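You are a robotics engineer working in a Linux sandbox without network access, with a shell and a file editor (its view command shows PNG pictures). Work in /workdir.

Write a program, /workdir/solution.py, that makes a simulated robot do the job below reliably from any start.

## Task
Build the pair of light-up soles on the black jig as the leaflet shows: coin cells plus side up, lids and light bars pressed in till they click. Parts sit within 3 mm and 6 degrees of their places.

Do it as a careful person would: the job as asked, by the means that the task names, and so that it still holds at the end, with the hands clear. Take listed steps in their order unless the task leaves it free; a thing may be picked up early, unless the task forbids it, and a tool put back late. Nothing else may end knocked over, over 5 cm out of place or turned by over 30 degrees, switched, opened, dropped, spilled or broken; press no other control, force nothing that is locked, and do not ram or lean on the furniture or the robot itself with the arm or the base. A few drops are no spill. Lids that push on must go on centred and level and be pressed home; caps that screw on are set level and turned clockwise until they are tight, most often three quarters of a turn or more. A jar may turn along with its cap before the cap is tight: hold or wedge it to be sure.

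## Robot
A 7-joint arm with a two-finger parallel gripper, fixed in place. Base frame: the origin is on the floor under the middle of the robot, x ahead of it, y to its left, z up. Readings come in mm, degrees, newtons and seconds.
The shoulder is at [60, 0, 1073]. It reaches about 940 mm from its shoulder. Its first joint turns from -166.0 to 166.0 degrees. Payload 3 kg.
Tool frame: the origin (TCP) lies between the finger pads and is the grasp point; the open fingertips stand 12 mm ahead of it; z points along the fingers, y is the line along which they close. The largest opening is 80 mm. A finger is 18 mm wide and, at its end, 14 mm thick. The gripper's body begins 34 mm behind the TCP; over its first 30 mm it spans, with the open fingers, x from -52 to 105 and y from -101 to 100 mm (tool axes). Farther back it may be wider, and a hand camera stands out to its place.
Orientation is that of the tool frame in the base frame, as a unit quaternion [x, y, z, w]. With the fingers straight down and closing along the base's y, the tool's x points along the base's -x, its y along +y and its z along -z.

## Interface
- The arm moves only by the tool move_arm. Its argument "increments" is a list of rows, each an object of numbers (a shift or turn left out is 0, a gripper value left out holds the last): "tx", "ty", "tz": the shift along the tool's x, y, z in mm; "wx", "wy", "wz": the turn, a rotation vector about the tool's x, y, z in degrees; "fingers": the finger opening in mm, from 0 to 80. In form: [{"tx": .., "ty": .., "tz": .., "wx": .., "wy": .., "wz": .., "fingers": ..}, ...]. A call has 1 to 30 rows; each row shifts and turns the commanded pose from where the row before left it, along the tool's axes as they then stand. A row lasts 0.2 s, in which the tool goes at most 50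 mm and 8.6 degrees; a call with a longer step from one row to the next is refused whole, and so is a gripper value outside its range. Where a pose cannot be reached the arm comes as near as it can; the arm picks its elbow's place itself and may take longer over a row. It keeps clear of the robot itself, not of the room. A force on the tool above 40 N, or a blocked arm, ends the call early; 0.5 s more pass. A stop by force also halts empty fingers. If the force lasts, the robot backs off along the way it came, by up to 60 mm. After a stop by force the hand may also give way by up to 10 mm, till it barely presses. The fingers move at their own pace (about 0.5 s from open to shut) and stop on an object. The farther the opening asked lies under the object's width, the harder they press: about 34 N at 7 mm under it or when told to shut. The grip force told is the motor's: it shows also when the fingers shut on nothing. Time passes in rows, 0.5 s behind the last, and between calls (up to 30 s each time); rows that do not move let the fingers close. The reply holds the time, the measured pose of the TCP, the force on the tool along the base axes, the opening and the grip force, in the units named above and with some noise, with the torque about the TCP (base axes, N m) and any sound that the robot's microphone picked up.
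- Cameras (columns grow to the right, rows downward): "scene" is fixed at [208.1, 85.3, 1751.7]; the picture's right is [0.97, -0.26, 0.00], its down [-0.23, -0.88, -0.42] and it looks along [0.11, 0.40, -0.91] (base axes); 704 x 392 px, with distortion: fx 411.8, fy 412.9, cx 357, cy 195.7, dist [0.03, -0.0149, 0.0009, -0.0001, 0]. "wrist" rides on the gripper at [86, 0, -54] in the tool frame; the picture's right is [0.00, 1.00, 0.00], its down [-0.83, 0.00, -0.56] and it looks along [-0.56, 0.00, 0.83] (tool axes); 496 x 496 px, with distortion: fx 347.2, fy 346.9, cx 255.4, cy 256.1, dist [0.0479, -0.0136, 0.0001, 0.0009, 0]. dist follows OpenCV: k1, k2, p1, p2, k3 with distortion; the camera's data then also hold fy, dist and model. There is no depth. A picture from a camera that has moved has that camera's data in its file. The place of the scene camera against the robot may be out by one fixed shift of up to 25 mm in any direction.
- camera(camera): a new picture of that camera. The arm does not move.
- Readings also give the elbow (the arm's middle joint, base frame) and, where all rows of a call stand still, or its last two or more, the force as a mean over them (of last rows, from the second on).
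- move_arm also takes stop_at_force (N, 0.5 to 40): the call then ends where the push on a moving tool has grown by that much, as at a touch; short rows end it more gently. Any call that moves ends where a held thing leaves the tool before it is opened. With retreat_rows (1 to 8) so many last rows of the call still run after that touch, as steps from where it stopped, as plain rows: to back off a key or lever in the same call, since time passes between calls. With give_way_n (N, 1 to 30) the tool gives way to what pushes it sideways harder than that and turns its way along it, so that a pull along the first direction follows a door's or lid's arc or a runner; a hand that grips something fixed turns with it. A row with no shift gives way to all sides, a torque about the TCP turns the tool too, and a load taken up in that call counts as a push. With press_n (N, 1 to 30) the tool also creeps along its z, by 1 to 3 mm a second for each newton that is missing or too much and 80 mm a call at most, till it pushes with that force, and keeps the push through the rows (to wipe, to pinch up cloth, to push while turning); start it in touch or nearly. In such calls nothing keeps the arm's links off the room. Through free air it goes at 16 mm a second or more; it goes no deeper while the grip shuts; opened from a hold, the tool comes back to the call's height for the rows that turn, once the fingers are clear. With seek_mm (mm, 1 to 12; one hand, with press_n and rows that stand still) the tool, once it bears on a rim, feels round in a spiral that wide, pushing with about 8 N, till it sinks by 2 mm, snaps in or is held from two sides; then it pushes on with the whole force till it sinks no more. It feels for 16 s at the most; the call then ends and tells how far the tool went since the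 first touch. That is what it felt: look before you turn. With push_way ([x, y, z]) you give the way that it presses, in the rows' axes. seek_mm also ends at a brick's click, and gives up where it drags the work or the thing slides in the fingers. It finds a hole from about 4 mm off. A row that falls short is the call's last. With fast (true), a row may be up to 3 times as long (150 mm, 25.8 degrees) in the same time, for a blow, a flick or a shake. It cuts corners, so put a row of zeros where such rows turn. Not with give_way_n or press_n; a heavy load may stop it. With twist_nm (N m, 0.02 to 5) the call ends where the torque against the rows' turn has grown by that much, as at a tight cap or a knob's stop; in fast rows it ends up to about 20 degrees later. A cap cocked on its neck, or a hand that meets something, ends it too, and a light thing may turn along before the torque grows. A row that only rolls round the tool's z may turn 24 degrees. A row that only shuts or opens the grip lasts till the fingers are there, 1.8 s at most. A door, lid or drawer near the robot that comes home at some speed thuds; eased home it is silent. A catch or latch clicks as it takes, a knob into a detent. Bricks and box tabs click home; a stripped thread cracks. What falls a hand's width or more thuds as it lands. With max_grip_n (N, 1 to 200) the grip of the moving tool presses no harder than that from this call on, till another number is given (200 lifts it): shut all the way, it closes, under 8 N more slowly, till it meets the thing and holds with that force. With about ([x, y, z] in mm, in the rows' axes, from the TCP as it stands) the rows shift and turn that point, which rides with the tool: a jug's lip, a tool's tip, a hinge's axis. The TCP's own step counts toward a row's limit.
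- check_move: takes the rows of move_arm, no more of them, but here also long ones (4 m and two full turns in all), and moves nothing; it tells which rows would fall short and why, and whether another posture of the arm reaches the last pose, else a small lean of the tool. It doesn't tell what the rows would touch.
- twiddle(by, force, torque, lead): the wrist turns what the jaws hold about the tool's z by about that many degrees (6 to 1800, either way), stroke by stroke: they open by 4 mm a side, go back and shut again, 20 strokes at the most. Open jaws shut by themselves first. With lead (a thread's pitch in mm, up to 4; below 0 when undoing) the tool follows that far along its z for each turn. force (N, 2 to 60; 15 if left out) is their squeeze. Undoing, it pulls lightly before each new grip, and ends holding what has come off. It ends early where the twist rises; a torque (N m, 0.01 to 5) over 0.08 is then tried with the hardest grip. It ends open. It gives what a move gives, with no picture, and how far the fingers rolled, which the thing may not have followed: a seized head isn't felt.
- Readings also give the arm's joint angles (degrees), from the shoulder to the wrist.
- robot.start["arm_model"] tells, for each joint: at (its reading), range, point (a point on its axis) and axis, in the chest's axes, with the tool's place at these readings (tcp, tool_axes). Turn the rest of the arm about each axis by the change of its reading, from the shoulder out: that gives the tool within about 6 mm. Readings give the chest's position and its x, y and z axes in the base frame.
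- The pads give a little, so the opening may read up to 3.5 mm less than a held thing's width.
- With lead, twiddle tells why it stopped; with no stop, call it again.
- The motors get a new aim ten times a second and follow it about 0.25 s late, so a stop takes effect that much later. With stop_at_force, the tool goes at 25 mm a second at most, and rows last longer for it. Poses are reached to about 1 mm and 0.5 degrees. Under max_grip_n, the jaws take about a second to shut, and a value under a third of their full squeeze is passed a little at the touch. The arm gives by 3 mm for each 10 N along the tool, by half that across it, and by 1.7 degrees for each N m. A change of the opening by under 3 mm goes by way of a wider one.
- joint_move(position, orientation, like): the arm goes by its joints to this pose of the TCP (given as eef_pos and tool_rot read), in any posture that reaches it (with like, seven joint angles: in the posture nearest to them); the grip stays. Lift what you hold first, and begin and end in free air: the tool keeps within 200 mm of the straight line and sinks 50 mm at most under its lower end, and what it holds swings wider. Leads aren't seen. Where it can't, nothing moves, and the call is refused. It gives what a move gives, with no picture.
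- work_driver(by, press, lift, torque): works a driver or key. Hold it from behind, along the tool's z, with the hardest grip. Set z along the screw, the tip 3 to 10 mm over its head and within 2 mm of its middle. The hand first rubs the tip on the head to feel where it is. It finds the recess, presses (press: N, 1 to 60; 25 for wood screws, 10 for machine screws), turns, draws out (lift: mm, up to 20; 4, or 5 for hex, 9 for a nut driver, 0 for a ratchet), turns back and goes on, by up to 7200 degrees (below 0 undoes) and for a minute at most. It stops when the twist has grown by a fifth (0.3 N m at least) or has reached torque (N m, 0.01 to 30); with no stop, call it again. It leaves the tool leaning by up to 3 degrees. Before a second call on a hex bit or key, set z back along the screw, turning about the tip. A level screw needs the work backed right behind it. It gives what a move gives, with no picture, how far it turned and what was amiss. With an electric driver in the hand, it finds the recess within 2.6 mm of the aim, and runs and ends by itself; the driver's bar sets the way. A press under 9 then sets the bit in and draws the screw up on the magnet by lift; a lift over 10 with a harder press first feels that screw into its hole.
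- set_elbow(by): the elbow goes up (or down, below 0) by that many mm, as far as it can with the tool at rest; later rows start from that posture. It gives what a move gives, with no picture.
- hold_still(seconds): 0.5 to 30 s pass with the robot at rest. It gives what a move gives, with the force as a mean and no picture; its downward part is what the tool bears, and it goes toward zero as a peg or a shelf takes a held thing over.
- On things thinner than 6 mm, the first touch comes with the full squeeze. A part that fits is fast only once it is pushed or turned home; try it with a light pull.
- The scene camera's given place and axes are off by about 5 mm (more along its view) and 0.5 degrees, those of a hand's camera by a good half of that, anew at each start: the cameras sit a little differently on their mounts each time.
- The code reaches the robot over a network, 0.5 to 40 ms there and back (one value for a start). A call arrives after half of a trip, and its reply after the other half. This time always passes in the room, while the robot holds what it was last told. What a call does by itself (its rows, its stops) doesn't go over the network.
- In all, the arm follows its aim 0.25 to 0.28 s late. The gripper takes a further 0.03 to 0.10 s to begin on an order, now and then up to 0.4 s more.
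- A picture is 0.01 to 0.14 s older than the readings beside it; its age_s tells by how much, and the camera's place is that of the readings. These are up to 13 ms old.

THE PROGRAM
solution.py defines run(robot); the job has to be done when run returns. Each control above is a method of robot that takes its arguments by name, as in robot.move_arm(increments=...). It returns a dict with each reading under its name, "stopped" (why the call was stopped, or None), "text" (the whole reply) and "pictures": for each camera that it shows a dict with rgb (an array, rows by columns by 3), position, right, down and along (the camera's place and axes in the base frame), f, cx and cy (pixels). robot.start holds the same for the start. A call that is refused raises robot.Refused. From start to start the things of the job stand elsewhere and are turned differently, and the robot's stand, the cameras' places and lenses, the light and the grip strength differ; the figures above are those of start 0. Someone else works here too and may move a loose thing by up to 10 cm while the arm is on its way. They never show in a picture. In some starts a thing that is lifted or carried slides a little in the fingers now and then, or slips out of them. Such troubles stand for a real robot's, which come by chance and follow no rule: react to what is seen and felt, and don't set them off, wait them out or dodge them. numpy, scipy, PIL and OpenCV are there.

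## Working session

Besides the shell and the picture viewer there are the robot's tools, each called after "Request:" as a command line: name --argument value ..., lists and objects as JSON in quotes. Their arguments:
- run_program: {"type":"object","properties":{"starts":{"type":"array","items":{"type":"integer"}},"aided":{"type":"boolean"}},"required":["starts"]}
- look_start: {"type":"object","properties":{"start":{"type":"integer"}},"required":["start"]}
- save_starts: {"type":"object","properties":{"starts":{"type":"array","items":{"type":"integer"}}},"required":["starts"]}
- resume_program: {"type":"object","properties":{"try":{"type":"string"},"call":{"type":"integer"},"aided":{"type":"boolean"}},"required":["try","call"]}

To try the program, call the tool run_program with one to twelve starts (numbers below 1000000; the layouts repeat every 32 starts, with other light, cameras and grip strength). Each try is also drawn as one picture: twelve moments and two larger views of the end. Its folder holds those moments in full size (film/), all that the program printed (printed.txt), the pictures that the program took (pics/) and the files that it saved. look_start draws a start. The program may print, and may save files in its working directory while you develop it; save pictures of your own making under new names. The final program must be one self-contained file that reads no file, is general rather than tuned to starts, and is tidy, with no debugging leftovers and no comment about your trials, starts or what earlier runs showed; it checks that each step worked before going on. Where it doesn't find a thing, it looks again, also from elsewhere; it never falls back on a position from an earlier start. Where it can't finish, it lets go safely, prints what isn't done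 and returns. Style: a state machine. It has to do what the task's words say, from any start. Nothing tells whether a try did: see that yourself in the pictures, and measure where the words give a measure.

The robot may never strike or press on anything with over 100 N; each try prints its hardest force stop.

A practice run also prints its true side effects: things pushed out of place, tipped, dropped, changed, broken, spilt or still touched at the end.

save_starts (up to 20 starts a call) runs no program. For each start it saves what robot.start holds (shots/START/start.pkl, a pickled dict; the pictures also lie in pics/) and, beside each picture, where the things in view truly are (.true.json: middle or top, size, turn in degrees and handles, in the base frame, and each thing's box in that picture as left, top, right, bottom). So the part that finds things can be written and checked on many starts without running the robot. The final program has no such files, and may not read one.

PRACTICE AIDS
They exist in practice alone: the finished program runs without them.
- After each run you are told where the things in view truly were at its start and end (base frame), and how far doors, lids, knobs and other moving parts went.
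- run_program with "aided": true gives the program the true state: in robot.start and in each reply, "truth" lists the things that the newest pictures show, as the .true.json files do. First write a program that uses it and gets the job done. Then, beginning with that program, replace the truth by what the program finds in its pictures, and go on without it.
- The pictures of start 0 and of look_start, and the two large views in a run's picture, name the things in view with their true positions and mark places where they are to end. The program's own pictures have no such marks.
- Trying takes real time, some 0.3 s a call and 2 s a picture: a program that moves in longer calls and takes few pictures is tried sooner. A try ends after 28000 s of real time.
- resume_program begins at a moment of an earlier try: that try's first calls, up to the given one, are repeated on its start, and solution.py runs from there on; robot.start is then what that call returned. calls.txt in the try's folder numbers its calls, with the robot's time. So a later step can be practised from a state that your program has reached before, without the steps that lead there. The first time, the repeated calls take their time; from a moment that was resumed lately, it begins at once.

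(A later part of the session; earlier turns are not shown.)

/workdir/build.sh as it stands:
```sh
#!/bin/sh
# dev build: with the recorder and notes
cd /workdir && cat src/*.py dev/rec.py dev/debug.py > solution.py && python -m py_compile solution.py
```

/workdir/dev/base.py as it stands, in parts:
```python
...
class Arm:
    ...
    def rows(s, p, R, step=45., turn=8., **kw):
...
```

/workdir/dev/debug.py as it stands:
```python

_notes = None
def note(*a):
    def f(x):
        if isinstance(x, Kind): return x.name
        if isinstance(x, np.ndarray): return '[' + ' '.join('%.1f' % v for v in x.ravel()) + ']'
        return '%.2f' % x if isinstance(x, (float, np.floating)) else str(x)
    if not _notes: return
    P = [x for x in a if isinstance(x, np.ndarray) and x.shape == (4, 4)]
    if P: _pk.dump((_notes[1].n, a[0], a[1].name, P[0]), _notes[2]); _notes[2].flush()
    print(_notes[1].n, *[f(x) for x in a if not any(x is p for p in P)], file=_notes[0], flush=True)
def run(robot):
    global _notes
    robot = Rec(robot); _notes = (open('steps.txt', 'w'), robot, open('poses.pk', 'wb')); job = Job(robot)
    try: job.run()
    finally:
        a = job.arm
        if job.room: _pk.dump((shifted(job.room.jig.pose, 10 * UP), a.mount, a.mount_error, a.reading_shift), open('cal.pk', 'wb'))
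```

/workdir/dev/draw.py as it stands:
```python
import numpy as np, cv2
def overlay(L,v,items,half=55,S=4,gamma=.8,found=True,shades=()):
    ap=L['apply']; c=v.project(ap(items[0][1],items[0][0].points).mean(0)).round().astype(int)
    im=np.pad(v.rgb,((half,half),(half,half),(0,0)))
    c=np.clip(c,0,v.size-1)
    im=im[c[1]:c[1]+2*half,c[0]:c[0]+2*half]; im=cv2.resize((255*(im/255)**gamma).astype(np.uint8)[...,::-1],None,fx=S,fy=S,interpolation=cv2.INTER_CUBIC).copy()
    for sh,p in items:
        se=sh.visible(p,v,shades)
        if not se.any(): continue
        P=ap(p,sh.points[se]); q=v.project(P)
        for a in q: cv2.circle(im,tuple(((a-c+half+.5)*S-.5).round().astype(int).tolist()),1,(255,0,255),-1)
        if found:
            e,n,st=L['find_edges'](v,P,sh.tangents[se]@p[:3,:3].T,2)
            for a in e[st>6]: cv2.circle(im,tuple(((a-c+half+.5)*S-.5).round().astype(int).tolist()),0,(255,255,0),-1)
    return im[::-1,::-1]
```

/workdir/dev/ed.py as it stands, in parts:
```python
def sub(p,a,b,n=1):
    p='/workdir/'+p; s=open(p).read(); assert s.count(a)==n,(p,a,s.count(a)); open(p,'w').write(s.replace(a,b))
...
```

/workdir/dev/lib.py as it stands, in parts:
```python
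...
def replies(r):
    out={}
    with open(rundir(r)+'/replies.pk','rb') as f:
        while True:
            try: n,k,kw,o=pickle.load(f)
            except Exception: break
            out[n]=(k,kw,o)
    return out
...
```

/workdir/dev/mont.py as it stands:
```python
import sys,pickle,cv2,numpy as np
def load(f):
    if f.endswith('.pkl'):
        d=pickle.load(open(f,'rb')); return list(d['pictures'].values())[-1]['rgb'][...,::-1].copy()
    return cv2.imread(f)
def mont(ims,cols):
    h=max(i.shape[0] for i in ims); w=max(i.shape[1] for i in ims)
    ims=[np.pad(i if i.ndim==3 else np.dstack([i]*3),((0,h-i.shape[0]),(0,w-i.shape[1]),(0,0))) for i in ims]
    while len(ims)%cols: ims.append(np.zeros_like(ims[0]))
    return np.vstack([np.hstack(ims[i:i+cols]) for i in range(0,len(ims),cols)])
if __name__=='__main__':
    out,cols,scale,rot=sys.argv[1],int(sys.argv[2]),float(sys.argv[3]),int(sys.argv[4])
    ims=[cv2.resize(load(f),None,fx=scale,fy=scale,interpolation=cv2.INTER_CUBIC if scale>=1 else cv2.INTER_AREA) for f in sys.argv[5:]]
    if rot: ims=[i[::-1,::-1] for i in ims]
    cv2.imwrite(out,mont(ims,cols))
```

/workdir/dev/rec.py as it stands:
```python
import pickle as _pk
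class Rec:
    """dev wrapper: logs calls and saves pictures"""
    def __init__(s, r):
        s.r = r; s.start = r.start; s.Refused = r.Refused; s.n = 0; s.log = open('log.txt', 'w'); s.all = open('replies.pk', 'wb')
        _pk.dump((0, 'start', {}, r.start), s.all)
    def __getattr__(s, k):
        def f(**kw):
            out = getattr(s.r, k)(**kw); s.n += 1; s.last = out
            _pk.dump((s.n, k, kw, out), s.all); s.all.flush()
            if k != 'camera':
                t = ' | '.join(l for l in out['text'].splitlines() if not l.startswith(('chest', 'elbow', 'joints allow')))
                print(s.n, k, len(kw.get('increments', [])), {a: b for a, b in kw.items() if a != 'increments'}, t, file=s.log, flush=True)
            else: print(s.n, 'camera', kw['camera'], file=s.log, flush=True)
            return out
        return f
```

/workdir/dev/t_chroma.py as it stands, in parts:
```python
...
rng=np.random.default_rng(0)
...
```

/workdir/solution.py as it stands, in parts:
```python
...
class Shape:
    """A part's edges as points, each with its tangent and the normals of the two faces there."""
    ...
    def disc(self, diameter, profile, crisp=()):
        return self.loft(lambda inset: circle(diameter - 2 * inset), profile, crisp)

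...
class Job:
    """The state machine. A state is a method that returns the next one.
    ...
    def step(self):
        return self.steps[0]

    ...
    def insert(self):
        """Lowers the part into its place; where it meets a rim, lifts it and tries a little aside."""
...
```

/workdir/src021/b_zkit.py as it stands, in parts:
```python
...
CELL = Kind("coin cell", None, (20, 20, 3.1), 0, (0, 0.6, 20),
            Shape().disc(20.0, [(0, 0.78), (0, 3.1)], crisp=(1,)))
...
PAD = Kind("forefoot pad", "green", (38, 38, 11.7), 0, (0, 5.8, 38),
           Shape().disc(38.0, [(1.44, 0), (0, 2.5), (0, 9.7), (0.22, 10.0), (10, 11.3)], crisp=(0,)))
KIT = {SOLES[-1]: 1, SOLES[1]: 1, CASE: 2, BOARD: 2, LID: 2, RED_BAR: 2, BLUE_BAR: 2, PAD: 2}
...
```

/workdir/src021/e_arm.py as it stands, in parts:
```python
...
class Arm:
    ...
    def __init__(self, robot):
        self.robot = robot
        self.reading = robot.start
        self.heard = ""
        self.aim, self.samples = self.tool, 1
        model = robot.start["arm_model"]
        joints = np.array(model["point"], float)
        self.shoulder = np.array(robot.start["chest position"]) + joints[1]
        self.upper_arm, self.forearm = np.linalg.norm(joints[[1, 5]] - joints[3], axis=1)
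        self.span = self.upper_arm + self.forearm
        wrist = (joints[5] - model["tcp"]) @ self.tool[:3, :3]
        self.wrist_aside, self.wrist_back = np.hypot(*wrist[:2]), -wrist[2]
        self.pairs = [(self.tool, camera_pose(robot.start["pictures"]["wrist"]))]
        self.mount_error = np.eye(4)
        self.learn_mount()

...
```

```bash
cd /workdir && python - <<'E'
import sys; sys.path.insert(0,'dev')
from ed import *
sub('src/b_zkit.py','Shape().disc(38.0, [(1.44, 0), (0, 2.5), (0, 9.7), (0.22, 10.0), (10, 11.3)]','Shape().disc(37.6, [(1.44, 0), (0, 2.5), (0, 9.6), (0.22, 9.9), (10, 11.3)]')
E
cat > dev/clumsy.py <<'E'

class Rec(Rec):
    """stress test: drops held parts now and then"""
    job=None; rng=None; plans={}
    def move_arm(s,**kw):
        go=Rec.__getattr__(s,'move_arm'); job=s.job; rows=kw['increments']
        if s.rng is None: s.rng=np.random.default_rng(int(s.start['pictures']['wrist']['rgb'].sum()))
        if job.held is None or 'stop_at_force' in kw or len(rows)<3 or 'fingers' in rows[0]: return go(**kw)
        plan=s.plans.setdefault(job.step.name,[s.rng.choice([0,1,2,99],p=[.13,.3,.12,.45]) if job.step.kind is not CELL else s.rng.choice([0,1,2],p=[.3,.5,.2])])
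        plan[0]-=1
        if plan[0]!=-1: return go(**kw)
        i=s.rng.integers(1,len(rows)); rows=[dict(r) for r in rows[:i+2]]; rows[i]['fingers']=min(80,job.arm.opening+7)
        out=go(**{**kw,'increments':rows}); go(increments=[{'tz':0.0}]); out=go(increments=[{'fingers':0.0},{'tz':0.0}])
        note('DROP')
        return {**out,'stopped':'dropped'}
_init=Job.__init__
def _init2(s,robot): _init(s,robot); robot.job=s
Job.__init__=_init2
E
echo 'cd /workdir && cat src/*.py dev/rec.py dev/debug.py dev/clumsy.py > solution.py && python -m py_compile solution.py' > stress.sh; chmod +x stress.sh; ./stress.sh; df -h /workdir | tail -1; du -sh runs
```

```text
/dev/vda        252G  7.4G   74G  10% /
6.0G	runs
```

Request:
run_program --starts '[134,135,136,137,138,139]' --aided true

```text
start 134: the program ran to its end; ended at 1152 s after 749 calls; force stops 0; side effects: none; picture: runs/022_start134/film.png
truly, at the start (base frame, mm): left trainer sole middle [306.0, 636.0, 751.0], turned -42.0 degrees; battery case middle [464.0, 235.0, 748.0], turned 164.0 degrees; coin cell middle [147.0, 665.0, 759.0], turned -62.0 degrees; forefoot pad middle [222.0, 461.0, 746.0], turned -127.0 degrees; right trainer sole middle [563.0, 377.0, 751.0], turned -45.0 degrees; battery case middle [360.0, 328.0, 748.0], turned 67.0 degrees; coin cell middle [621.0, 311.0, 759.0], turned -38.0 degrees; forefoot pad middle [582.0, 244.0, 746.0], turned -80.0 degrees; light bar middle [291.0, 388.0, 746.0], turned -12.0 degrees; light bar middle [139.0, 574.0, 746.0], turned -2.0 degrees; battery lid middle [58.0, 564.0, 744.0], turned 105.0 degrees; light bar middle [505.0, 155.0, 746.0], turned 20.0 degrees; light bar middle [441.0, 138.0, 746.0],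 turned -1.0 degrees; battery lid middle [267.0, 316.0, 744.0], turned -36.0 degrees; small top block middle [8.0, 638.0, 757.0], turned -42.0 degrees; parts board middle [147.0, 665.0, 748.0], turned -62.0 degrees
truly, at the end (base frame, mm): left trainer sole middle [378.0, 529.0, 761.0], turned -45.0 degrees; battery case middle [411.0, 414.0, 767.0], turned 136.0 degrees; forefoot pad middle [411.0, 560.0, 772.0], turned -169.0 degrees; right trainer sole middle [452.0, 455.0, 761.0], turned -44.0 degrees; forefoot pad middle [483.0, 489.0, 772.0], turned -78.0 degrees; light bar middle [362.0, 536.0, 771.0], turned -45.0 degrees; light bar middle [385.0, 513.0, 771.0], turned -45.0 degrees; battery lid middle [411.0, 414.0, 775.0], turned 136.0 degrees; light bar middle [459.0, 439.0, 771.0], turned -45.0 degrees; light bar middle [435.0, 462.0, 771.0], turned -44.0 degrees; battery lid middle [337.0, 488.0, 775.0], turned -45.0 degrees; light-up sole leaflet middle [645.0, 588.0, 873.0], turned -45.0 degrees; parts board middle [621.0, 311.0, 748.0], turned -38.0 degrees; medium heel part middle [170.0, 799.0, 770.0], turned -42.0 degrees
right sole: it slipped from the fingers
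battery case in the right sole: it slipped from the fingers
battery case in the right sole: the fingers cannot get at the battery case
coin cell in the left sole: it slipped from the fingers
coin cell in the right sole: it slipped from the fingers
coin cell in the right sole: the fingers cannot get at the coin cell
battery lid in the right sole: it slipped from the fingers
red light bar in the right sole: it slipped from the fingers
blue light bar in the left sole: it slipped from the fingers
forefoot pad in the right sole: it slipped from the fingers
forefoot pad in the right sole: the fingers cannot get at the forefoot pad
forefoot pad in the right sole: the fingers cannot get at the forefoot pad
Stopped: the fingers cannot get at the forefoot pad. Not done: forefoot pad in the right sole.

start 135: the program ran to its end; ended at 992 s after 677 calls; force stops 0; side effects: none; picture: runs/022_start135/film.png
truly, at the start (base frame, mm): left trainer sole middle [282.0, 672.0, 751.0], turned -42.0 degrees; battery case middle [152.0, 467.0, 748.0], turned 32.0 degrees; coin cell middle [245.0, 824.0, 759.0], turned -53.0 degrees; forefoot pad middle [179.0, 534.0, 746.0], turned -144.0 degrees; right trainer sole middle [520.0, 391.0, 751.0], turned -43.0 degrees; battery case middle [431.0, 301.0, 748.0], turned -145.0 degrees; coin cell middle [599.0, 342.0, 759.0], turned -33.0 degrees; forefoot pad middle [267.0, 329.0, 746.0], turned 26.0 degrees; light bar middle [133.0, 652.0, 746.0], turned -162.0 degrees; light bar middle [93.0, 688.0, 746.0], turned 158.0 degrees; battery lid middle [76.0, 599.0, 744.0], turned 83.0 degrees; light bar middle [453.0, 232.0, 746.0], turned -125.0 degrees; battery lid middle [500.0, 261.0, 744.0], turned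 -149.0 degrees; parts board middle [599.0, 342.0, 748.0], turned -33.0 degrees
truly, at the end (base frame, mm): left trainer sole middle [341.0, 565.0, 761.0], turned -45.0 degrees; battery case middle [300.0, 523.0, 767.0], turned -45.0 degrees; forefoot pad middle [375.0, 596.0, 772.0], turned 75.0 degrees; right trainer sole middle [416.0, 491.0, 761.0], turned -45.0 degrees; battery case middle [375.0, 449.0, 767.0], turned 135.0 degrees; forefoot pad middle [447.0, 524.0, 772.0], turned -31.0 degrees; light bar middle [325.0, 572.0, 771.0], turned 135.0 degrees; light bar middle [400.0, 498.0, 771.0], turned -46.0 degrees; battery lid middle [300.0, 523.0, 775.0], turned -44.0 degrees; light bar middle [423.0, 474.0, 771.0], turned -45.0 degrees; light bar middle [348.0, 549.0, 771.0], turned 135.0 degrees; battery lid middle [375.0, 449.0, 775.0], turned -45.0 degrees; light-up sole leaflet middle [570.0, 726.0, 873.0], turned -36.0 degrees; parts board middle [599.0, 342.0, 748.0], turned -33.0 degrees; parts board middle [245.0, 824.0, 748.0], turned -53.0 degrees; medium heel part middle [134.0, 834.0, 770.0], turned -42.0 degrees
left sole: it slipped from the fingers
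battery case in the left sole: it is not where it was
battery case in the right sole: it slipped from the fingers
battery case in the right sole: the fingers cannot get at the battery case
battery case in the right sole: the fingers cannot get at the battery case
coin cell in the left sole: it slipped from the fingers
coin cell in the left sole: it slipped from the fingers
coin cell in the left sole: it slipped from the fingers
battery lid in the left sole: it slipped from the fingers
battery lid in the right sole: it slipped from the fingers
red light bar in the left sole: it slipped from the fingers
blue light bar in the left sole: it slipped from the fingers
forefoot pad in the left sole: it slipped from the fingers
forefoot pad in the right sole: it slipped from the fingers
Both soles are built.

start 136: the program ran to its end; ended at 740 s after 559 calls; force stops 0; side effects: none; picture: runs/022_start136/film.png
truly, at the start (base frame, mm): left trainer sole middle [262.0, 602.0, 751.0], turned -41.0 degrees; battery case middle [176.0, 455.0, 748.0], turned -82.0 degrees; coin cell middle [141.0, 629.0, 759.0], turned -28.0 degrees; forefoot pad middle [34.0, 527.0, 746.0], turned -64.0 degrees; right trainer sole middle [508.0, 316.0, 751.0], turned -42.0 degrees; battery case middle [323.0, 283.0, 748.0], turned 11.0 degrees; coin cell middle [556.0, 242.0, 759.0], turned -66.0 degrees; forefoot pad middle [446.0, 178.0, 746.0], turned -107.0 degrees; light bar middle [221.0, 343.0, 746.0], turned 63.0 degrees; light bar middle [290.0, 755.0, 746.0], turned -25.0 degrees; battery lid middle [112.0, 480.0, 744.0], turned 35.0 degrees; light bar middle [299.0, 231.0, 746.0], turned -99.0 degrees; light bar middle [633.0, 336.0, 746.0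], turned -87.0 degrees; battery lid middle [454.0, 98.0, 744.0], turned -116.0 degrees; parts board middle [556.0, 242.0, 748.0], turned -66.0 degrees
truly, at the end (base frame, mm): left trainer sole middle [342.0, 494.0, 761.0], turned -46.0 degrees; forefoot pad middle [34.0, 527.0, 746.0], turned -64.0 degrees; right trainer sole middle [416.0, 420.0, 761.0], turned -45.0 degrees; forefoot pad middle [446.0, 178.0, 746.0], turned -107.0 degrees; light bar middle [206.0, 417.0, 744.0], turned 152.0 degrees; light bar middle [290.0, 755.0, 746.0], turned -25.0 degrees; battery lid middle [300.0, 454.0, 775.0], turned -46.0 degrees; light bar middle [633.0, 336.0, 746.0], turned -87.0 degrees; parts board middle [141.0, 629.0, 748.0], turned -28.0 degrees; small top block middle [-28.0, 603.0, 757.0], turned -42.0 degrees; large top block middle [42.0, 673.0, 759.0], turned -43.0 degrees; medium heel part middle [134.0, 763.0, 770.0], turned -42.0 degrees; medium top block middle [-82.0, 660.0, 758.0], turned -47.0 degrees; small heel part middle [-4.0, 739.0, 768.0], turned -47.0 degrees; parts board middle [556.0, 242.0, 748.0], turned -66.0 degrees; large heel part middle [78.0, 820.0, 772.0], turned -44.0 degrees
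bar in the left sole: the arm fell short
red light bar in the left sole: the arm fell short
red light bar in the left sole: the arm fell short
red light bar in the left sole: the arm fell short
red light bar in the left sole: the arm fell short
red light bar in the left sole: the arm fell short
red light bar in the left sole: the arm fell short
red light bar in the left sole: the arm fell short
red light bar in the left sole: the arm fell short
red light bar in the left sole: the arm fell short
red light bar in the left sole: the arm fell short
red light bar in the left sole: the arm fell short
red light bar in the left sole: the arm fell short
red light bar in the left sole: the arm fell short
red light bar in the left sole: the arm fell short
red light bar in the left sole: the arm fell short
red light bar in the left sole: the arm fell short
red light bar in the left sole: the arm fell short
red light bar in the left sole: the arm fell short
red light bar in the left sole: the arm fell short
red light bar in the left sole: the arm fell short
red light bar in the left sole: the arm fell short
red light bar in the left sole: the arm fell short
red light bar in the left sole: the arm fell short
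red light bar in the left sole: the arm fell short
red light bar in the left sole: the arm fell short
red light bar in the left sole: the arm fell short
red light bar in the left sole: the arm fell short
red light bar in the left sole: the arm fell short
red light bar in the left sole: the arm fell short
red light bar in the left sole: the arm fell short
red light bar in the left sole: the arm fell short
red light bar in the left sole: the arm fell short
red light bar in the left sole: the arm fell short
red light bar in the left sole: the arm fell short
red light bar in the left sole: the arm fell short
red light bar in the left sole: the arm fell short
red light bar in the left sole: the arm fell short
red light bar in the left sole: the arm fell short
red light bar in the left sole: the arm fell short
red light bar in the left sole: the arm fell short
red light bar in the left sole: the arm fell short
red light bar in the left sole: the arm fell short
red light bar in the left sole: the arm fell short
Stopped: the red light bar in the left sole would not go in. Not done: red light bar in the left sole, red light bar in the right sole, blue light bar in the left sole, blue light bar in the right sole, forefoot pad in the left sole, forefoot pad in the right sole.

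start 137: the program ran to its end; ended at 687 s after 467 calls; force stops 0; side effects: none; picture: runs/022_start137/film.png
truly, at the start (base frame, mm): left trainer sole middle [312.0, 597.0, 751.0], turned -42.0 degrees; battery case middle [229.0, 431.0, 748.0], turned 92.0 degrees; coin cell middle [245.0, 700.0, 759.0], turned -43.0 degrees; forefoot pad middle [202.0, 607.0, 746.0], turned 10.0 degrees; right trainer sole middle [583.0, 326.0, 751.0], turned -37.0 degrees; battery case middle [388.0, 260.0, 748.0], turned -25.0 degrees; coin cell middle [681.0, 299.0, 759.0], turned -35.0 degrees; forefoot pad middle [484.0, 228.0, 746.0], turned -105.0 degrees; light bar middle [186.0, 537.0, 746.0], turned 178.0 degrees; light bar middle [148.0, 507.0, 746.0], turned 45.0 degrees; battery lid middle [76.0, 532.0, 744.0], turned 11.0 degrees; light bar middle [441.0, 179.0, 746.0], turned 133.0 degrees; light bar middle [516.0, 119.0, 746.0], turned 65.0 degrees; battery lid middle [265.0, 365.0, 744.0], turned -176.0 degrees; parts board middle [681.0, 299.0, 748.0], turned -35.0 degrees
truly, at the end (base frame, mm): left trainer sole middle [413.0, 493.0, 761.0], turned -45.0 degrees; battery case middle [371.0, 452.0, 767.0], turned 135.0 degrees; coin cell middle [371.0, 452.0, 772.0], turned -103.0 degrees; forefoot pad middle [202.0, 607.0, 746.0], turned 10.0 degrees; right trainer sole middle [486.0, 419.0, 761.0], turned -45.0 degrees; battery case middle [445.0, 377.0, 767.0], turned -45.0 degrees; coin cell middle [445.0, 378.0, 772.0], turned -11.0 degrees; light bar middle [186.0, 537.0, 746.0], turned 178.0 degrees; light bar middle [148.0, 507.0, 746.0], turned 45.0 degrees; battery lid middle [76.0, 532.0, 744.0], turned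 11.0 degrees; light bar middle [441.0, 179.0, 746.0], turned 133.0 degrees; battery lid middle [290.0, 353.0, 744.0], turned -150.0 degrees; small top block middle [43.0, 603.0, 757.0], turned -42.0 degrees; large top block middle [113.0, 673.0, 759.0], turned -43.0 degrees; parts board middle [245.0, 700.0, 748.0], turned -43.0 degrees; medium top block middle [-11.0, 660.0, 758.0], turned -47.0 degrees
right sole: it slipped from the fingers
coin cell in the left sole: it slipped from the fingers
coin cell in the right sole: it slipped from the fingers
battery lid in the left sole: it slipped from the fingers
battery lid in the left sole: it slipped from the fingers
battery lid in the left sole: the arm fell short
battery lid in the left sole: the arm fell short
battery lid in the left sole: the arm fell short
battery lid in the left sole: the arm fell short
battery lid in the left sole: the arm fell short
battery lid in the left sole: the arm fell short
battery lid in the left sole: the arm fell short
battery lid in the left sole: the arm fell short
battery lid in the left sole: the arm fell short
battery lid in the left sole: the arm fell short
battery lid in the left sole: the arm fell short
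battery lid in the left sole: the arm fell short
battery lid in the left sole: the arm fell short
battery lid in the left sole: the arm fell short
battery lid in the left sole: the arm fell short
battery lid in the left sole: the arm fell short
battery lid in the left sole: the arm fell short
battery lid in the left sole: the arm fell short
battery lid in the left sole: the arm fell short
battery lid in the left sole: the arm fell short
battery lid in the left sole: the arm fell short
battery lid in the left sole: the arm fell short
battery lid in the left sole: the arm fell short
battery lid in the left sole: the arm fell short
battery lid in the left sole: the arm fell short
battery lid in the left sole: the arm fell short
battery lid in the left sole: the arm fell short
battery lid in the left sole: the arm fell short
battery lid in the left sole: the arm fell short
battery lid in the left sole: the arm fell short
battery lid in the left sole: the arm fell short
battery lid in the left sole: the arm fell short
battery lid in the left sole: the arm fell short
battery lid in the left sole: the arm fell short
battery lid in the left sole: the arm fell short
battery lid in the left sole: the arm fell short
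battery lid in the left sole: the arm fell short
battery lid in the left sole: the arm fell short
Stopped: the battery lid in the left sole would not go in. Not done: battery lid in the left sole, battery lid in the right sole, red light bar in the left sole, red light bar in the right sole, blue light bar in the left sole, blue light bar in the right sole, forefoot pad in the left sole, forefoot pad in the right sole.

start 138: the program ran to its end; ended at 927 s after 666 calls; force stops 0; side effects: none; picture: runs/022_start138/film.png
truly, at the start (base frame, mm): left trainer sole middle [327.0, 673.0, 751.0], turned -48.0 degrees; battery case middle [139.0, 681.0, 748.0], turned -28.0 degrees; coin cell middle [311.0, 785.0, 759.0], turned -30.0 degrees; forefoot pad middle [231.0, 460.0, 746.0], turned -25.0 degrees; right trainer sole middle [541.0, 286.0, 751.0], turned 43.0 degrees; battery case middle [649.0, 431.0, 748.0], turned -41.0 degrees; coin cell middle [605.0, 350.0, 759.0], turned -45.0 degrees; forefoot pad middle [737.0, 421.0, 746.0], turned -121.0 degrees; light bar middle [314.0, 406.0, 746.0], turned 13.0 degrees; light bar middle [231.0, 747.0, 746.0], turned -90.0 degrees; battery lid middle [150.0, 532.0, 744.0], turned 110.0 degrees; light bar middle [402.0, 365.0, 746.0], turned -124.0 degrees; light bar middle [536.0, 199.0, 746.0], turned -125.0 degrees; battery lid middle [466.0, 248.0, 744.0], turned -164.0 degrees; parts board middle [605.0, 350.0, 748.0], turned -45.0 degrees
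truly, at the end (base frame, mm): left trainer sole middle [414.0, 564.0, 761.0], turned -44.0 degrees; forefoot pad middle [447.0, 595.0, 772.0], turned -70.0 degrees; right trainer sole middle [486.0, 491.0, 761.0], turned -45.0 degrees; battery case middle [445.0, 449.0, 767.0], turned 135.0 degrees; forefoot pad middle [517.0, 524.0, 772.0], turned -127.0 degrees; light bar middle [397.0, 571.0, 771.0], turned -44.0 degrees; light bar middle [421.0, 548.0, 771.0], turned -45.0 degrees; battery lid middle [373.0, 522.0, 775.0], turned 135.0 degrees; light bar middle [493.0, 475.0, 771.0], turned 135.0 degrees; light bar middle [470.0, 498.0, 771.0], turned -45.0 degrees; battery lid middle [445.0, 449.0, 775.0], turned 135.0 degrees; light-up sole leaflet middle [621.0, 707.0, 873.0], turned -39.0 degrees; parts board middle [605.0, 350.0, 748.0], turned -45.0 degrees; parts board middle [311.0, 785.0, 748.0], turned -30.0 degrees; medium heel part middle [205.0, 834.0, 770.0], turned -42.0 degrees; large top block middle [113.0, 743.0, 759.0], turned -43.0 degrees
battery case in the right sole: it slipped from the fingers
coin cell in the left sole: it slipped from the fingers
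coin cell in the right sole: it slipped from the fingers
battery lid in the right sole: it slipped from the fingers
blue light bar in the left sole: it slipped from the fingers
blue light bar in the left sole: it is not where it was
blue light bar in the left sole: it slipped from the fingers
forefoot pad in the left sole: it slipped from the fingers
forefoot pad in the left sole: the fingers cannot get at the forefoot pad
Both soles are built.

start 139: the program ran to its end; ended at 872 s after 653 calls; force stops 0; side effects: none; picture: runs/022_start139/film.png
truly, at the start (base frame, mm): left trainer sole middle [319.0, 665.0, 751.0], turned -41.0 degrees; battery case middle [139.0, 559.0, 748.0], turned -81.0 degrees; coin cell middle [198.0, 721.0, 759.0], turned -62.0 degrees; forefoot pad middle [172.0, 640.0, 746.0], turned -51.0 degrees; right trainer sole middle [599.0, 416.0, 751.0], turned -54.0 degrees; battery case middle [516.0, 221.0, 748.0], turned -34.0 degrees; coin cell middle [694.0, 365.0, 759.0], turned -53.0 degrees; forefoot pad middle [479.0, 327.0, 746.0], turned -32.0 degrees; light bar middle [332.0, 800.0, 746.0], turned 1.0 degrees; light bar middle [215.0, 558.0, 746.0], turned -18.0 degrees; battery lid middle [380.0, 353.0, 744.0], turned -118.0 degrees; light bar middle [484.0, 176.0, 746.0], turned -112.0 degrees; light bar middle [259.0, 496.0, 746.0], turned 73.0 degrees; battery lid middle [406.0, 292.0, 744.0], turned 140.0 degrees; small top block middle [43.0, 674.0, 757.0], turned -42.0 degrees; medium top block middle [-11.0, 730.0, 758.0], turned -47.0 degrees
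truly, at the end (base frame, mm): left trainer sole middle [414.0, 565.0, 761.0], turned -44.0 degrees; battery case middle [374.0, 523.0, 767.0], turned 137.0 degrees; forefoot pad middle [517.0, 525.0, 772.0], turned -115.0 degrees; right trainer sole middle [487.0, 491.0, 761.0], turned -45.0 degrees; battery case middle [445.0, 450.0, 767.0], turned -45.0 degrees; forefoot pad middle [446.0, 597.0, 772.0], turned -41.0 degrees; light bar middle [398.0, 571.0, 771.0], turned -44.0 degrees; light bar middle [470.0, 499.0, 771.0], turned -46.0 degrees; battery lid middle [374.0, 523.0, 775.0], turned 137.0 degrees; light bar middle [494.0, 475.0, 771.0], turned -45.0 degrees; light bar middle [421.0, 548.0, 771.0], turned 136.0 degrees; battery lid middle [445.0, 450.0, 775.0], turned -44.0 degrees; light-up sole leaflet middle [607.0, 766.0, 873.0], turned -37.0 degrees; parts board middle [694.0, 365.0, 748.0], turned -53.0 degrees; parts board middle [198.0, 721.0, 748.0], turned -62.0 degrees; medium heel part middle [205.0, 834.0, 770.0], turned -42.0 degrees
left sole: it slipped from the fingers
right sole: it slipped from the fingers
battery case in the right sole: it slipped from the fingers
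coin cell in the left sole: it slipped from the fingers
coin cell in the right sole: it slipped from the fingers
battery lid in the right sole: it slipped from the fingers
red light bar in the left sole: it slipped from the fingers
blue light bar in the left sole: it slipped from the fingers
blue light bar in the left sole: the fingers did not get it
Both soles are built.
```

```bash
cd /workdir && ./build.sh; cat dev/sum.sh; sh dev/sum.sh 022 | sed 's/it slipped from the fin[a-z]*/slip/g' | cut -c1-900
```

```text
#!/bin/sh
# short account of each try of a run: troubles and the largest final offset
for d in /workdir/runs/$1_*; do echo "${d##*start}: $(awk '/ == /{s=$3" "$4; if($0~/in the left/)s=s"L"; if($0~/in the right/)s=s"R"} / !! /{if(s!=l)printf "[%s] ",s; l=s; $2=""; printf "%s; ",substr($0,1,28)} / final /{t=$0; sub(/.*\[/,"",t); sub(/\]/,"",t); split(t,a," "); h=sqrt(a[1]^2+a[2]^2); if(h>m)m=h} END{printf "max %.1f",m}' $d/steps.txt)"; done
134: 34  short 15; [right sole] 92  slip; [battery caseR] 148  slip; 172  the fingers cannot get ; [coin cellL] 229  slip; 249  set down [220.9 581.7 7; [coin cellR] 299  slip; 319  set down [570.1 364.8 7; 338  set down [569.7 364.5 7; 348  the fingers cannot get ; 368  set down [559.3 357.3 7; [battery lidR] 440  slip; 460  set down [121.3 487.5 7; 479  set down [135.1 496.3 7; 498  set down [122.5 488.0 7; 531  hop; [red lightR] 583  slip; [blue lightL] 613  slip; [forefoot padR] 712  slip; 725  the fingers cannot get ; 737  the fingers cannot get ; max 0.0
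135: [left sole] 47  slip; [battery caseL] 103  it is not where it was; [battery caseR] 153  slip; 166  the fingers cannot get ; 178  the fingers cannot get ; [coin cellL] 207  slip; 228  slip; 251  slid coin cell [0.7 0.0; 254  slip; [battery lidL] 312  slip; [battery lidR] 357  slip; [red lightL] 402  slip; [blue lightL] 469  slip; 489  set down [211.0 404.8 7; 507  set down [213.3 404.2 7; [blue lightR] 548  set down [123.8 667.0 7; [forefoot padL] 591  slip; [forefoot padR] 635  slip; max 1.6
136: [left sole] 48  slip; [right sole] 77  slip; [coin cellL] 173  slip; 193  set down [237.7 542.4 7; 211  set down [237.1 543.5 7; 230  set down [212.6 583.0 7; [coin cellR] 274  slip; [battery lidL] 327  slip; [battery lidR] 372  slip; 410  hop; [red lightL] 441  slip; 463  set down [144.6 435.8 7; 482  the arm fell short; 483  set down [154.9 467.7 7; 484  the arm fell short; 485  set down [154.9 467.7 7; 486  the arm fell short; 487  set down [154.9 467.7 7; 488  the arm fell short; 489  set down [154.9 467.7 7; 490  the arm fell short; 490  set down [154.9 467.7 7; 491  the arm fell short; 492  set down [154.9 467.7 7; 493  the arm fell short; 494  set down [154.9 467.7 7; 495  the arm fell short; 496  set down [154.9 467.7 7; 497  the arm fell short; 498  set down [154.9 467.7 7; 499  the arm fell short; 499  set down [154.9 467.7 7; 500  the arm fell short; 501  set down [154.9 
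137: [right sole] 71  slip; [coin cellL] 150  slip; 172  set down [293.7 641.8 7; [coin cellR] 216  slip; 239  slid coin cell [0.4 -0.; [battery lidL] 264  slip; 286  slip; 308  set down [285.6 367.8 7; 327  set down [282.6 366.2 7; 347  set down [284.8 363.2 7; 366  set down [282.4 366.5 7; 385  set down [285.1 363.0 7; 404  set down [283.0 365.5 7; 423  set down [282.3 366.7 7; 430  the arm fell short; 431  the arm fell short; 432  the arm fell short; 433  the arm fell short; 434  the arm fell short; 435  the arm fell short; 436  the arm fell short; 437  the arm fell short; 438  the arm fell short; 439  the arm fell short; 440  the arm fell short; 441  the arm fell short; 442  the arm fell short; 443  the arm fell short; 444  the arm fell short; 445  the arm fell short; 446  the arm fell short; 447  the arm fell short; 448  the arm fell short; 449  the arm fell short; 450  the arm fell
138: [battery caseR] 133  slip; [coin cellL] 181  slip; [coin cellR] 227  slip; [battery lidR] 303  slip; [blue lightL] 403  slip; 423  set down [308.2 640.6 7; 443  set down [275.4 651.1 7; 461  set down [262.2 643.7 7; 473  it is not where it was; 493  set down [276.5 650.8 7; 511  set down [262.4 644.4 7; 531  slip; [forefoot padL] 603  slip; 616  the fingers cannot get ; max 0.6
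139: [left sole] 47  slip; [right sole] 76  slip; [battery caseR] 150  slip; [coin cellL] 198  slip; 219  set down [305.8 614.1 7; 238  set down [241.1 630.9 7; [coin cellR] 302  slip; [battery lidL] 340  hop; [battery lidR] 374  slip; 403  hop; [red lightL] 431  slip; 457  hop; 461  hop; [blue lightL] 510  slip; 530  the fingers did not get; 553  slid blue light bar [-2; max 1.1
```

```bash
cd /workdir; awk '$1>=455 && $1<=486' runs/022_start136/steps.txt | cut -c1-140; grep -E "^(46[4-9]|47[0-9]|48[0-5]) " runs/022_start136/log.txt | grep -v camera | sed 's/| contact_force.*| joint angles/| J/; s/tool_rot[^|]*//' | cut -c1-330; echo; awk '$1>=286 && $1<=433' runs/022_start137/steps.txt | grep -v sighting | cut -c1-140;  grep -E "^(41[0-9]|42[0-9]|43[0-1]) " runs/022_start137/log.txt | grep -v camera | sed 's/| contact_force.*| joint angles/| J/; s/tool_rot[^|]*//' | cut -c1-330
```

```text
455 track red light bar 1.00 [-0.1 -0.2] -0.05
460 at [-0.4 -0.3 -0.7]
462 gripped red light bar 42.70 0.95 [0.1 0.0 0.3]
463 !! set down [144.6 435.8 755.1] 50.57
473 sighting 0.87 [-140.0 -179.7 6.6]
473 examined 0.86 [-140.8 -179.3 4.6] 90.21
473 found [-140.8 -179.3 4.5] 90.00
473 == red light bar in the left sole [147.7 433.9 744.9] pitch 32.00 twist 61.35 width 43.70
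475 track red light bar 1.00 [0.0 0.1] 0.00
478 at [-0.0 0.1 0.1]
480 gripped red light bar 42.60 0.95 [0.1 -0.0 0.4]
482 !! the arm fell short
483 !! set down [154.9 467.7 756.3] 51.84
484 !! the arm fell short
485 !! set down [154.9 467.7 756.3] 51.84
486 !! the arm fell short
464 move_arm 28 {} t: 644.3 | eef_pos: [145.8, 435.8, 794.8] | | J: [75.5, 34.0, 16.6, 119.7, -43.6, 76.5, -15.1]
465 move_arm 28 {'give_way_n': 12.0, 'stop_at_force': 3.0} t: 649.3 | eef_pos: [145.1, 436.4, 754.8] | | J: [76.1, 39.8, 15.6, 117.3, -45.5, 74.2, -12.7] | stopped in row 23: the force on the tool changed by as much as was asked; the commanded pose now lies on the row's line, as far along as the tool got
466 move_arm 5 {} t: 651.0 | eef_pos: [145.1, 436.4, 754.8] | | J: [76.1, 39.8, 15.6, 117.3, -45.5, 74.2, -12.6]
467 move_arm 5 {'give_way_n': 12.0} t: 652.5 | eef_pos: [145.2, 435.7, 802.7] | | J: [75.0, 33.0, 17.3, 120.1, -43.3, 77.0, -15.4]
468 move_arm 8 {} t: 654.6 | eef_pos: [162.2, 419.2, 838.1] | | J: [45.5, 9.6, 28.4, 150.6, -11.2, 20.7, -48.6]
470 move_arm 11 {} t: 657.4 | eef_pos: [159.0, 449.7, 853.1] | | J: [56.5, 19.9, 21.3, 126.5, -8.2, 59.7, 6.3]
472 move_arm 11 {} t: 660.2 | eef_pos: [139.0, 423.2, 837.4] | | J: [63.2, 8.7, 15.0, 150.7, -7.5, 20.6, 62.3]
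474 move_arm 19 {} t: 666.4 | eef_pos: [159.1, 424.6, 814.6] | | J: [46.0, 33.1, 7.4, 129.5, -117.0, -31.3, 35.1]
476 move_arm 4 {'give_way_n': 12.0} t: 667.8 | eef_pos: [158.0, 425.1, 782.7] | | J: [42.0, 38.5, 10.6, 129.4, -112.4, -28.1, 27.0]
477 move_arm 6 {'give_way_n': 12.0, 'stop_at_force': 4.0} t: 669.5 | eef_pos: [158.0, 424.5, 762.6] | | J: [39.9, 41.6, 12.2, 129.2, -110.1, -25.5, 22.7]
478 move_arm 3 {'give_way_n': 12.0, 'stop_at_force': 4.0} t: 670.6 | eef_pos: [158.2, 424.6, 756.6] | | J: [39.2, 42.6, 12.7, 129.0, -109.4, -24.8, 21.4]
479 move_arm 2 {} t: 672.3 | eef_pos: [158.2, 424.6, 756.9] | | J: [39.2, 42.6, 12.7, 129.0, -109.4, -25.0, 21.4]
481 move_arm 6 {'give_way_n': 12.0} t: 674.1 | eef_pos: [158.5, 424.1, 807.1] | | J: [44.9, 34.3, 8.1, 130.1, -114.8, -30.5, 31.7]
482 move_arm 13 {} t: 675.5 | eef_pos: [194.9, 450.4, 806.0] | | J: [67.9, 36.1, -0.8, 109.0, -163.6, -32.5, 96.3] | out of reach, approached as far as the arm can: row 4 (row 4: joint 5, 6 at its end (1 is at the shoulder); short by 13.0 mm and 7.0 degrees)
483 move_arm 1 {'give_way_n': 12.0} t: 676.3 | eef_pos: [194.4, 449.6, 811.0] | | J: [68.0, 35.3, -1.0, 109.4, -163.5, -32.9, 96.3]
484 move_arm 16 {} t: 677.0 | eef_pos: [192.2, 449.4, 809.1] | | J: [72.0, 35.2, -3.9, 109.5, -164.5, -32.4, 100.7] | out of reach, approached as far as the arm can: row 1 (row 1: joint 5, 6 at its end (1 is at the shoulder); short by 3.0 mm and 3.0 degrees)
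485 move_arm 1 {'give_way_n': 12.0} t: 677.7 | eef_pos: [192.2, 449.3, 811.6] | | J: [72.0, 34.9, -4.0, 109.6, -164.5, -32.7, 100.8]

286 DROP
286 !! it slipped from the fingers
288 elbow [4.5 30.9 45.2 134.2 -33.3 35.7 -143.6] [20.4 24.7 30.8 135.4 -17.8 31.8 -154.4]
300 examined 0.94 [-33.2 -130.6 9.5] 162.84
300 found [-33.2 -130.6 9.5] 162.84
300 == battery lid in the left sole [332.5 386.6 754.0] pitch 24.00 twist -12.16 width 28.90
302 track battery lid 0.94 [-0.2 -0.3] 0.06
305 at [0.1 0.2 -0.7]
307 gripped battery lid 28.40 0.89 [0.7 -0.0 0.5]
308 !! set down [285.6 367.8 774.4] 42.75
317 elbow [22.4 20.2 37.3 127.7 -13.3 61.8 10.1] [39.3 17.1 20.3 127.9 -6.5 60.7 4.8]
319 examined 0.88 [-58.0 -179.7 17.4] 90.38
319 found [-58.0 -179.7 17.4] 90.00
319 == battery lid in the left sole [284.9 368.2 757.8] pitch 32.00 twist -89.57 width 28.90
321 track battery lid 0.98 [-0.1 -0.0] 0.00
324 at [-0.2 -0.1 -0.2]
326 gripped battery lid 28.60 1.00 [0.1 -0.0 0.2]
327 !! set down [282.6 366.2 768.5] 30.29
334 elbow [-36.4 23.9 88.3 149.0 -41.1 36.5 -28.1] [-39.6 9.3 94.1 151.2 -17.2 29.5 -44.9]
337 elbow [3.5 22.1 57.6 125.3 -18.3 68.9 14.5] [37.8 13.1 21.9 125.8 -5.0 66.4 3.9]
339 examined 0.88 [-35.1 -216.6 4.6] 179.71
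339 found [-35.1 -216.6 4.3] 180.00
339 == battery lid in the left sole [271.3 328.0 748.9] pitch 20.00 twist 41.69 width 28.90
341 track battery lid 0.94 [0.1 0.3] 0.07
344 at [0.2 0.2 -0.2]
346 gripped battery lid 28.50 0.79 [-0.2 0.0 0.7]
347 !! set down [284.8 363.2 769.2] 63.56
356 elbow [21.9 18.8 35.0 128.6 -11.6 60.8 9.0] [44.5 15.8 12.3 128.9 -3.6 59.8 2.8]
358 examined 0.84 [-42.1 -179.5 17.4] 90.17
358 found [-42.1 -179.5 17.4] 90.00
358 == battery lid in the left sole [289.1 361.5 757.8] pitch 32.00 twist 90.12 width 28.90
360 track battery lid 0.88 [0.5 -0.0] 0.00
363 at [0.0 -0.1 0.2]
365 gripped battery lid 28.90 1.00 [-0.2 0.0 -0.4]
366 !! set down [282.4 366.5 768.2] 28.47
375 elbow [9.3 24.8 50.6 127.4 -20.4 63.2 15.5] [32.7 17.8 26.8 127.9 -8.8 60.7 6.5]
377 examined 0.97 [-38.6 -185.9 4.6] 179.36
377 found [-38.7 -185.8 4.3] 180.00
377 == battery lid in the left sole [290.6 352.3 748.9] pitch 24.00 twist 63.06 width 28.90
379 track battery lid 0.99 [-0.2 -0.1] 0.10
382 at [-0.0 0.4 -0.2]
384 gripped battery lid 28.20 0.91 [0.2 -0.0 -0.1]
385 !! set down [285.1 363.0 764.0] 59.22
390 elbow [37.8 35.4 39.3 131.8 -74.6 84.8 -13.5] [53.9 30.1 23.0 132.3 -68.4 76.3 -15.9]
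396 examined 0.86 [-42.1 -180.8 17.6] 90.20
396 found [-42.1 -180.8 17.4] 90.00
396 == battery lid in the left sole [288.1 360.7 757.8] pitch 32.00 twist 90.01 width 28.90
398 track battery lid 0.95 [0.3 -0.0] -0.00
401 at [0.2 0.0 -0.7]
403 gripped battery lid 28.70 1.00 [-0.3 0.0 0.7]
404 !! set down [283.0 365.5 768.5] 31.55
413 elbow [6.8 27.3 53.5 126.6 -22.7 64.3 17.1] [22.9 20.4 37.1 127.2 -13.2 61.9 10.0]
415 examined 0.97 [-59.9 -180.1 17.8] 90.06
415 found [-59.9 -180.0 17.4] 90.00
415 == battery lid in the left sole [277.5 375.1 757.8] pitch 32.00 twist 61.28 width 28.90
417 track battery lid 0.86 [0.3 -0.0] -0.00
420 at [-0.0 0.6 0.5]
422 gripped battery lid 28.70 1.00 [-0.3 0.0 -1.0]
423 !! set down [282.3 366.7 767.7] 28.60
430 !! the arm fell short
431 !! the arm fell short
432 !! the arm fell short
433 !! the arm fell short
411 move_arm 11 {} t: 626.9 | eef_pos: [291.0, 393.1, 866.1] | | J: [6.8, 27.3, 53.5, 126.6, -22.7, 64.3, 17.1]
413 set_elbow 0 {'by': 150} t: 628.2 | eef_pos: [290.1, 393.1, 866.9] | | J: [22.9, 20.4, 37.1, 127.2, -13.2, 61.9, 10.0] | out of reach, approached as far as the arm can: row 1
414 move_arm 11 {} t: 631.0 | eef_pos: [264.8, 370.8, 848.9] | | J: [27.8, 6.6, 31.5, 152.2, -10.4, 22.0, 64.5]
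416 move_arm 19 {} t: 639.2 | eef_pos: [283.1, 366.5, 826.6] | | J: [29.7, 30.3, 5.1, 131.8, -115.7, -32.5, 34.4]
418 move_arm 5 {'give_way_n': 12.0} t: 640.8 | eef_pos: [282.8, 365.8, 794.0] | | J: [25.2, 35.5, 8.4, 132.5, -109.6, -29.2, 25.1]
419 move_arm 6 {'give_way_n': 12.0, 'stop_at_force': 4.0} t: 642.6 | eef_pos: [282.6, 365.7, 772.4] | | J: [22.8, 39.1, 10.2, 132.3, -106.4, -27.0, 19.7]
420 move_arm 2 {'give_way_n': 12.0, 'stop_at_force': 4.0} t: 643.5 | eef_pos: [282.4, 365.8, 767.6] | | J: [22.2, 39.9, 10.7, 132.3, -105.5, -26.4, 18.4]
421 move_arm 2 {} t: 644.7 | eef_pos: [282.4, 365.7, 767.6] | | J: [22.2, 39.9, 10.7, 132.3, -105.5, -26.4, 18.4]
423 move_arm 5 {'give_way_n': 12.0} t: 646.3 | eef_pos: [283.5, 365.9, 817.4] | | J: [28.1, 31.8, 6.1, 132.5, -112.8, -31.6, 30.6]
424 move_arm 2 {} t: 647.3 | eef_pos: [282.6, 367.1, 807.4] | | J: [32.4, 32.1, 3.6, 130.8, -116.0, -30.0, 36.2]
425 move_arm 30 {'give_way_n': 12.0, 'stop_at_force': 3.0} t: 652.4 | eef_pos: [282.3, 367.5, 767.8] | | J: [27.6, 38.3, 7.5, 130.5, -110.3, -25.8, 26.9] | stopped in row 23: the force on the tool changed by as much as was asked; the commanded pose now lies on the row's line, as far along as the tool got
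426 move_arm 5 {} t: 654.3 | eef_pos: [282.3, 367.5, 767.8] | | J: [27.6, 38.3, 7.5, 130.5, -110.3, -25.8, 26.9]
427 move_arm 4 {'give_way_n': 12.0} t: 655.7 | eef_pos: [282.1, 367.8, 802.5] | | J: [32.2, 32.9, 3.7, 130.9, -114.9, -29.6, 34.7]
428 move_arm 6 {} t: 657.3 | eef_pos: [285.2, 360.0, 842.1] | | J: [62.0, 26.5, -10.2, 119.4, -162.6, -32.9, 103.4] | out of reach, approached as far as the arm can: row 5 (row 5: joint 5, 6 at its end (1 is at the shoulder); short by 8.0 mm and 4.0 degrees)
430 move_arm 12 {} t: 658.3 | eef_pos: [284.7, 360.3, 841.3] | | J: [65.4, 26.7, -12.6, 119.3, -163.8, -32.8, 108.1] | out of reach, approached as far as the arm can: row 1 (row 1: joint 5, 6 at its end (1 is at the shoulder); short by 4.0 mm and 3.0 degrees)
431 move_arm 15 {} t: 659.2 | eef_pos: [280.6, 359.8, 846.1] | | J: [69.2, 25.8, -15.9, 120.3, -163.1, -32.7, 115.4] | out of reach, approached as far as the arm can: row 2 (row 2: joint 5, 6 at its end (1 is at the shoulder); short by 8.0 mm and 7.0 degrees)
```

```bash
cd /workdir && python - <<'E'
import sys; sys.path.insert(0,'dev')
from lib import *
R=replies('runs/022_start136'); print(R[482][2]['text'][-700:]); print(R[0][2]['arm_model'])
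E
awk '$1>=700' runs/022_start134/steps.txt | cut -c1-140; awk '$1>=150 && $1<=198' runs/022_start135/steps.txt | cut -c1-140; grep -l joint_move runs/*/calls.txt
```

```text
t: 675.5
eef_pos: [194.9, 450.4, 806.0]
tool_rot: [0.928, -0.363, -0.072, -0.032]
contact_force: [0.2, -0.6, 0.3]
moment: [-0.02, -0.03, -0.03]
opening: 42.6
finger_force: 42.0
joint angles: [67.9, 36.1, -0.8, 109.0, -163.6, -32.5, 96.3]
elbow: [155.1, 234.9, 1280.1]
out of reach, approached as far as the arm can: row 4 (row 4: joint 5, 6 at its end (1 is at the shoulder); short by 13.0 mm and 7.0 degrees)
joints allow a turn about the tool's z of: [20.0, -300.0]
chest position: [-0.1, 0.0, 1073.0]
chest axes: [[1.0, 0.0001, 0.0], [-0.0001, 1.0, 0.0], [0.0, 0.0, 1.0]]
{'at': [40.68, -19.04, 0.45, 138.15, 0.16, 60.89, 41.03], 'range': [[-164.0, 164.0], [-99.0, 99.0], [-164.0, 164.0], [6.0, 174.0], [-164.0, 164.0], [-33.0, 179.0], [-209.0, 119.0]], 'point': [[60.0, 0.0, 0.0], [60.0, 0.0, 0.0], [-18.2, -67.2, 298.7], [40.5, -15.9, 325.6], [323.8, 230.8, 210.9], [323.8, 230.8, 210.9], [390.2, 288.6, 103.9]], 'axis': [[0.0, 0.0, 1.0], [-0.6519, 0.7583, 0.0], [-0.2475, -0.2127, 0.9453], [-0.6574, 0.7535, -0.0025], [0.6592, 0.5735, -0.4864], [-0.6564, 0.7544, 0.0], [0.0001, 0.0, -1.0]], 'slides': [False, False, False, False, False, False, False], 'tcp': [390.2, 288.6, 3.9], 'tool_axes': [[-1.0, 0.0, -0.0001], [0.0, 1.0, 0.0], [0.0001, 0.0, -1.0]]}
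701 track forefoot pad 0.94 [-0.2 -0.3] -0.00
704 at [0.5 0.8 0.1]
706 gripped forefoot pad 35.80 0.95 [-0.4 0.0 -1.5]
709 in hand forefoot pad [-0.0 -0.0 -0.0] [0.0 0.0 0.0]
709 track right sole 0.74 [0.1 0.1] -0.36
712 DROP
712 !! it slipped from the fingers
719 sighting 0.97 [50.6 48.2 26.9]
725 sighting 0.94 [50.6 46.8 26.9]
725 examined 0.84 [50.2 49.2 26.2] 44.33
725 found [50.2 49.2 26.2] 44.33
725 !! the fingers cannot get at the forefoot pad
731 sighting 0.95 [50.2 46.4 26.9]
737 sighting 0.94 [50.2 47.8 26.9]
737 examined 0.85 [50.1 48.8 26.4] 42.27
737 found [50.1 48.8 26.4] 42.27
737 !! the fingers cannot get at the forefoot pad
743 sighting 0.96 [50.1 48.8 26.9]
749 sighting 0.95 [50.1 47.4 26.9]
749 examined 0.85 [49.8 49.1 26.2] 44.08
749 found [49.8 49.1 26.2] 44.08
150 in hand battery case [0.0 0.0 0.0] [-0.0 -0.0 0.0]
150 track right sole 0.85 [0.0 -0.6] -0.14
153 DROP
153 !! it slipped from the fingers
160 sighting 0.82 [51.2 -58.6 28.8]
166 sighting 0.83 [51.2 -59.3 28.8]
166 examined 0.96 [51.8 -58.3 26.4] 179.22
166 found [51.8 -58.3 26.4] 179.22
166 !! the fingers cannot get at the battery case
172 sighting 0.82 [51.8 -58.3 28.8]
178 sighting 0.83 [51.8 -59.0 28.8]
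178 examined 0.98 [51.6 -58.1 26.4] 178.54
178 found [51.6 -58.1 26.4] 178.54
178 !! the fingers cannot get at the battery case
184 sighting 0.82 [51.6 -58.1 28.8]
190 sighting 0.84 [51.6 -58.9 28.8]
190 examined 0.70 [51.6 -58.5 29.1] 2.91
190 found [51.6 -58.5 29.1] 2.91
192 track right sole 0.90 [0.0 0.5] 0.16
195 pressed 4.00 -0.30 
196 == coin cell in the left sole [244.1 824.6 756.9] pitch 24.00 twist 33.37 width 20
198 track coin cell 0.86 [-0.5 -0.6] 0.00
```

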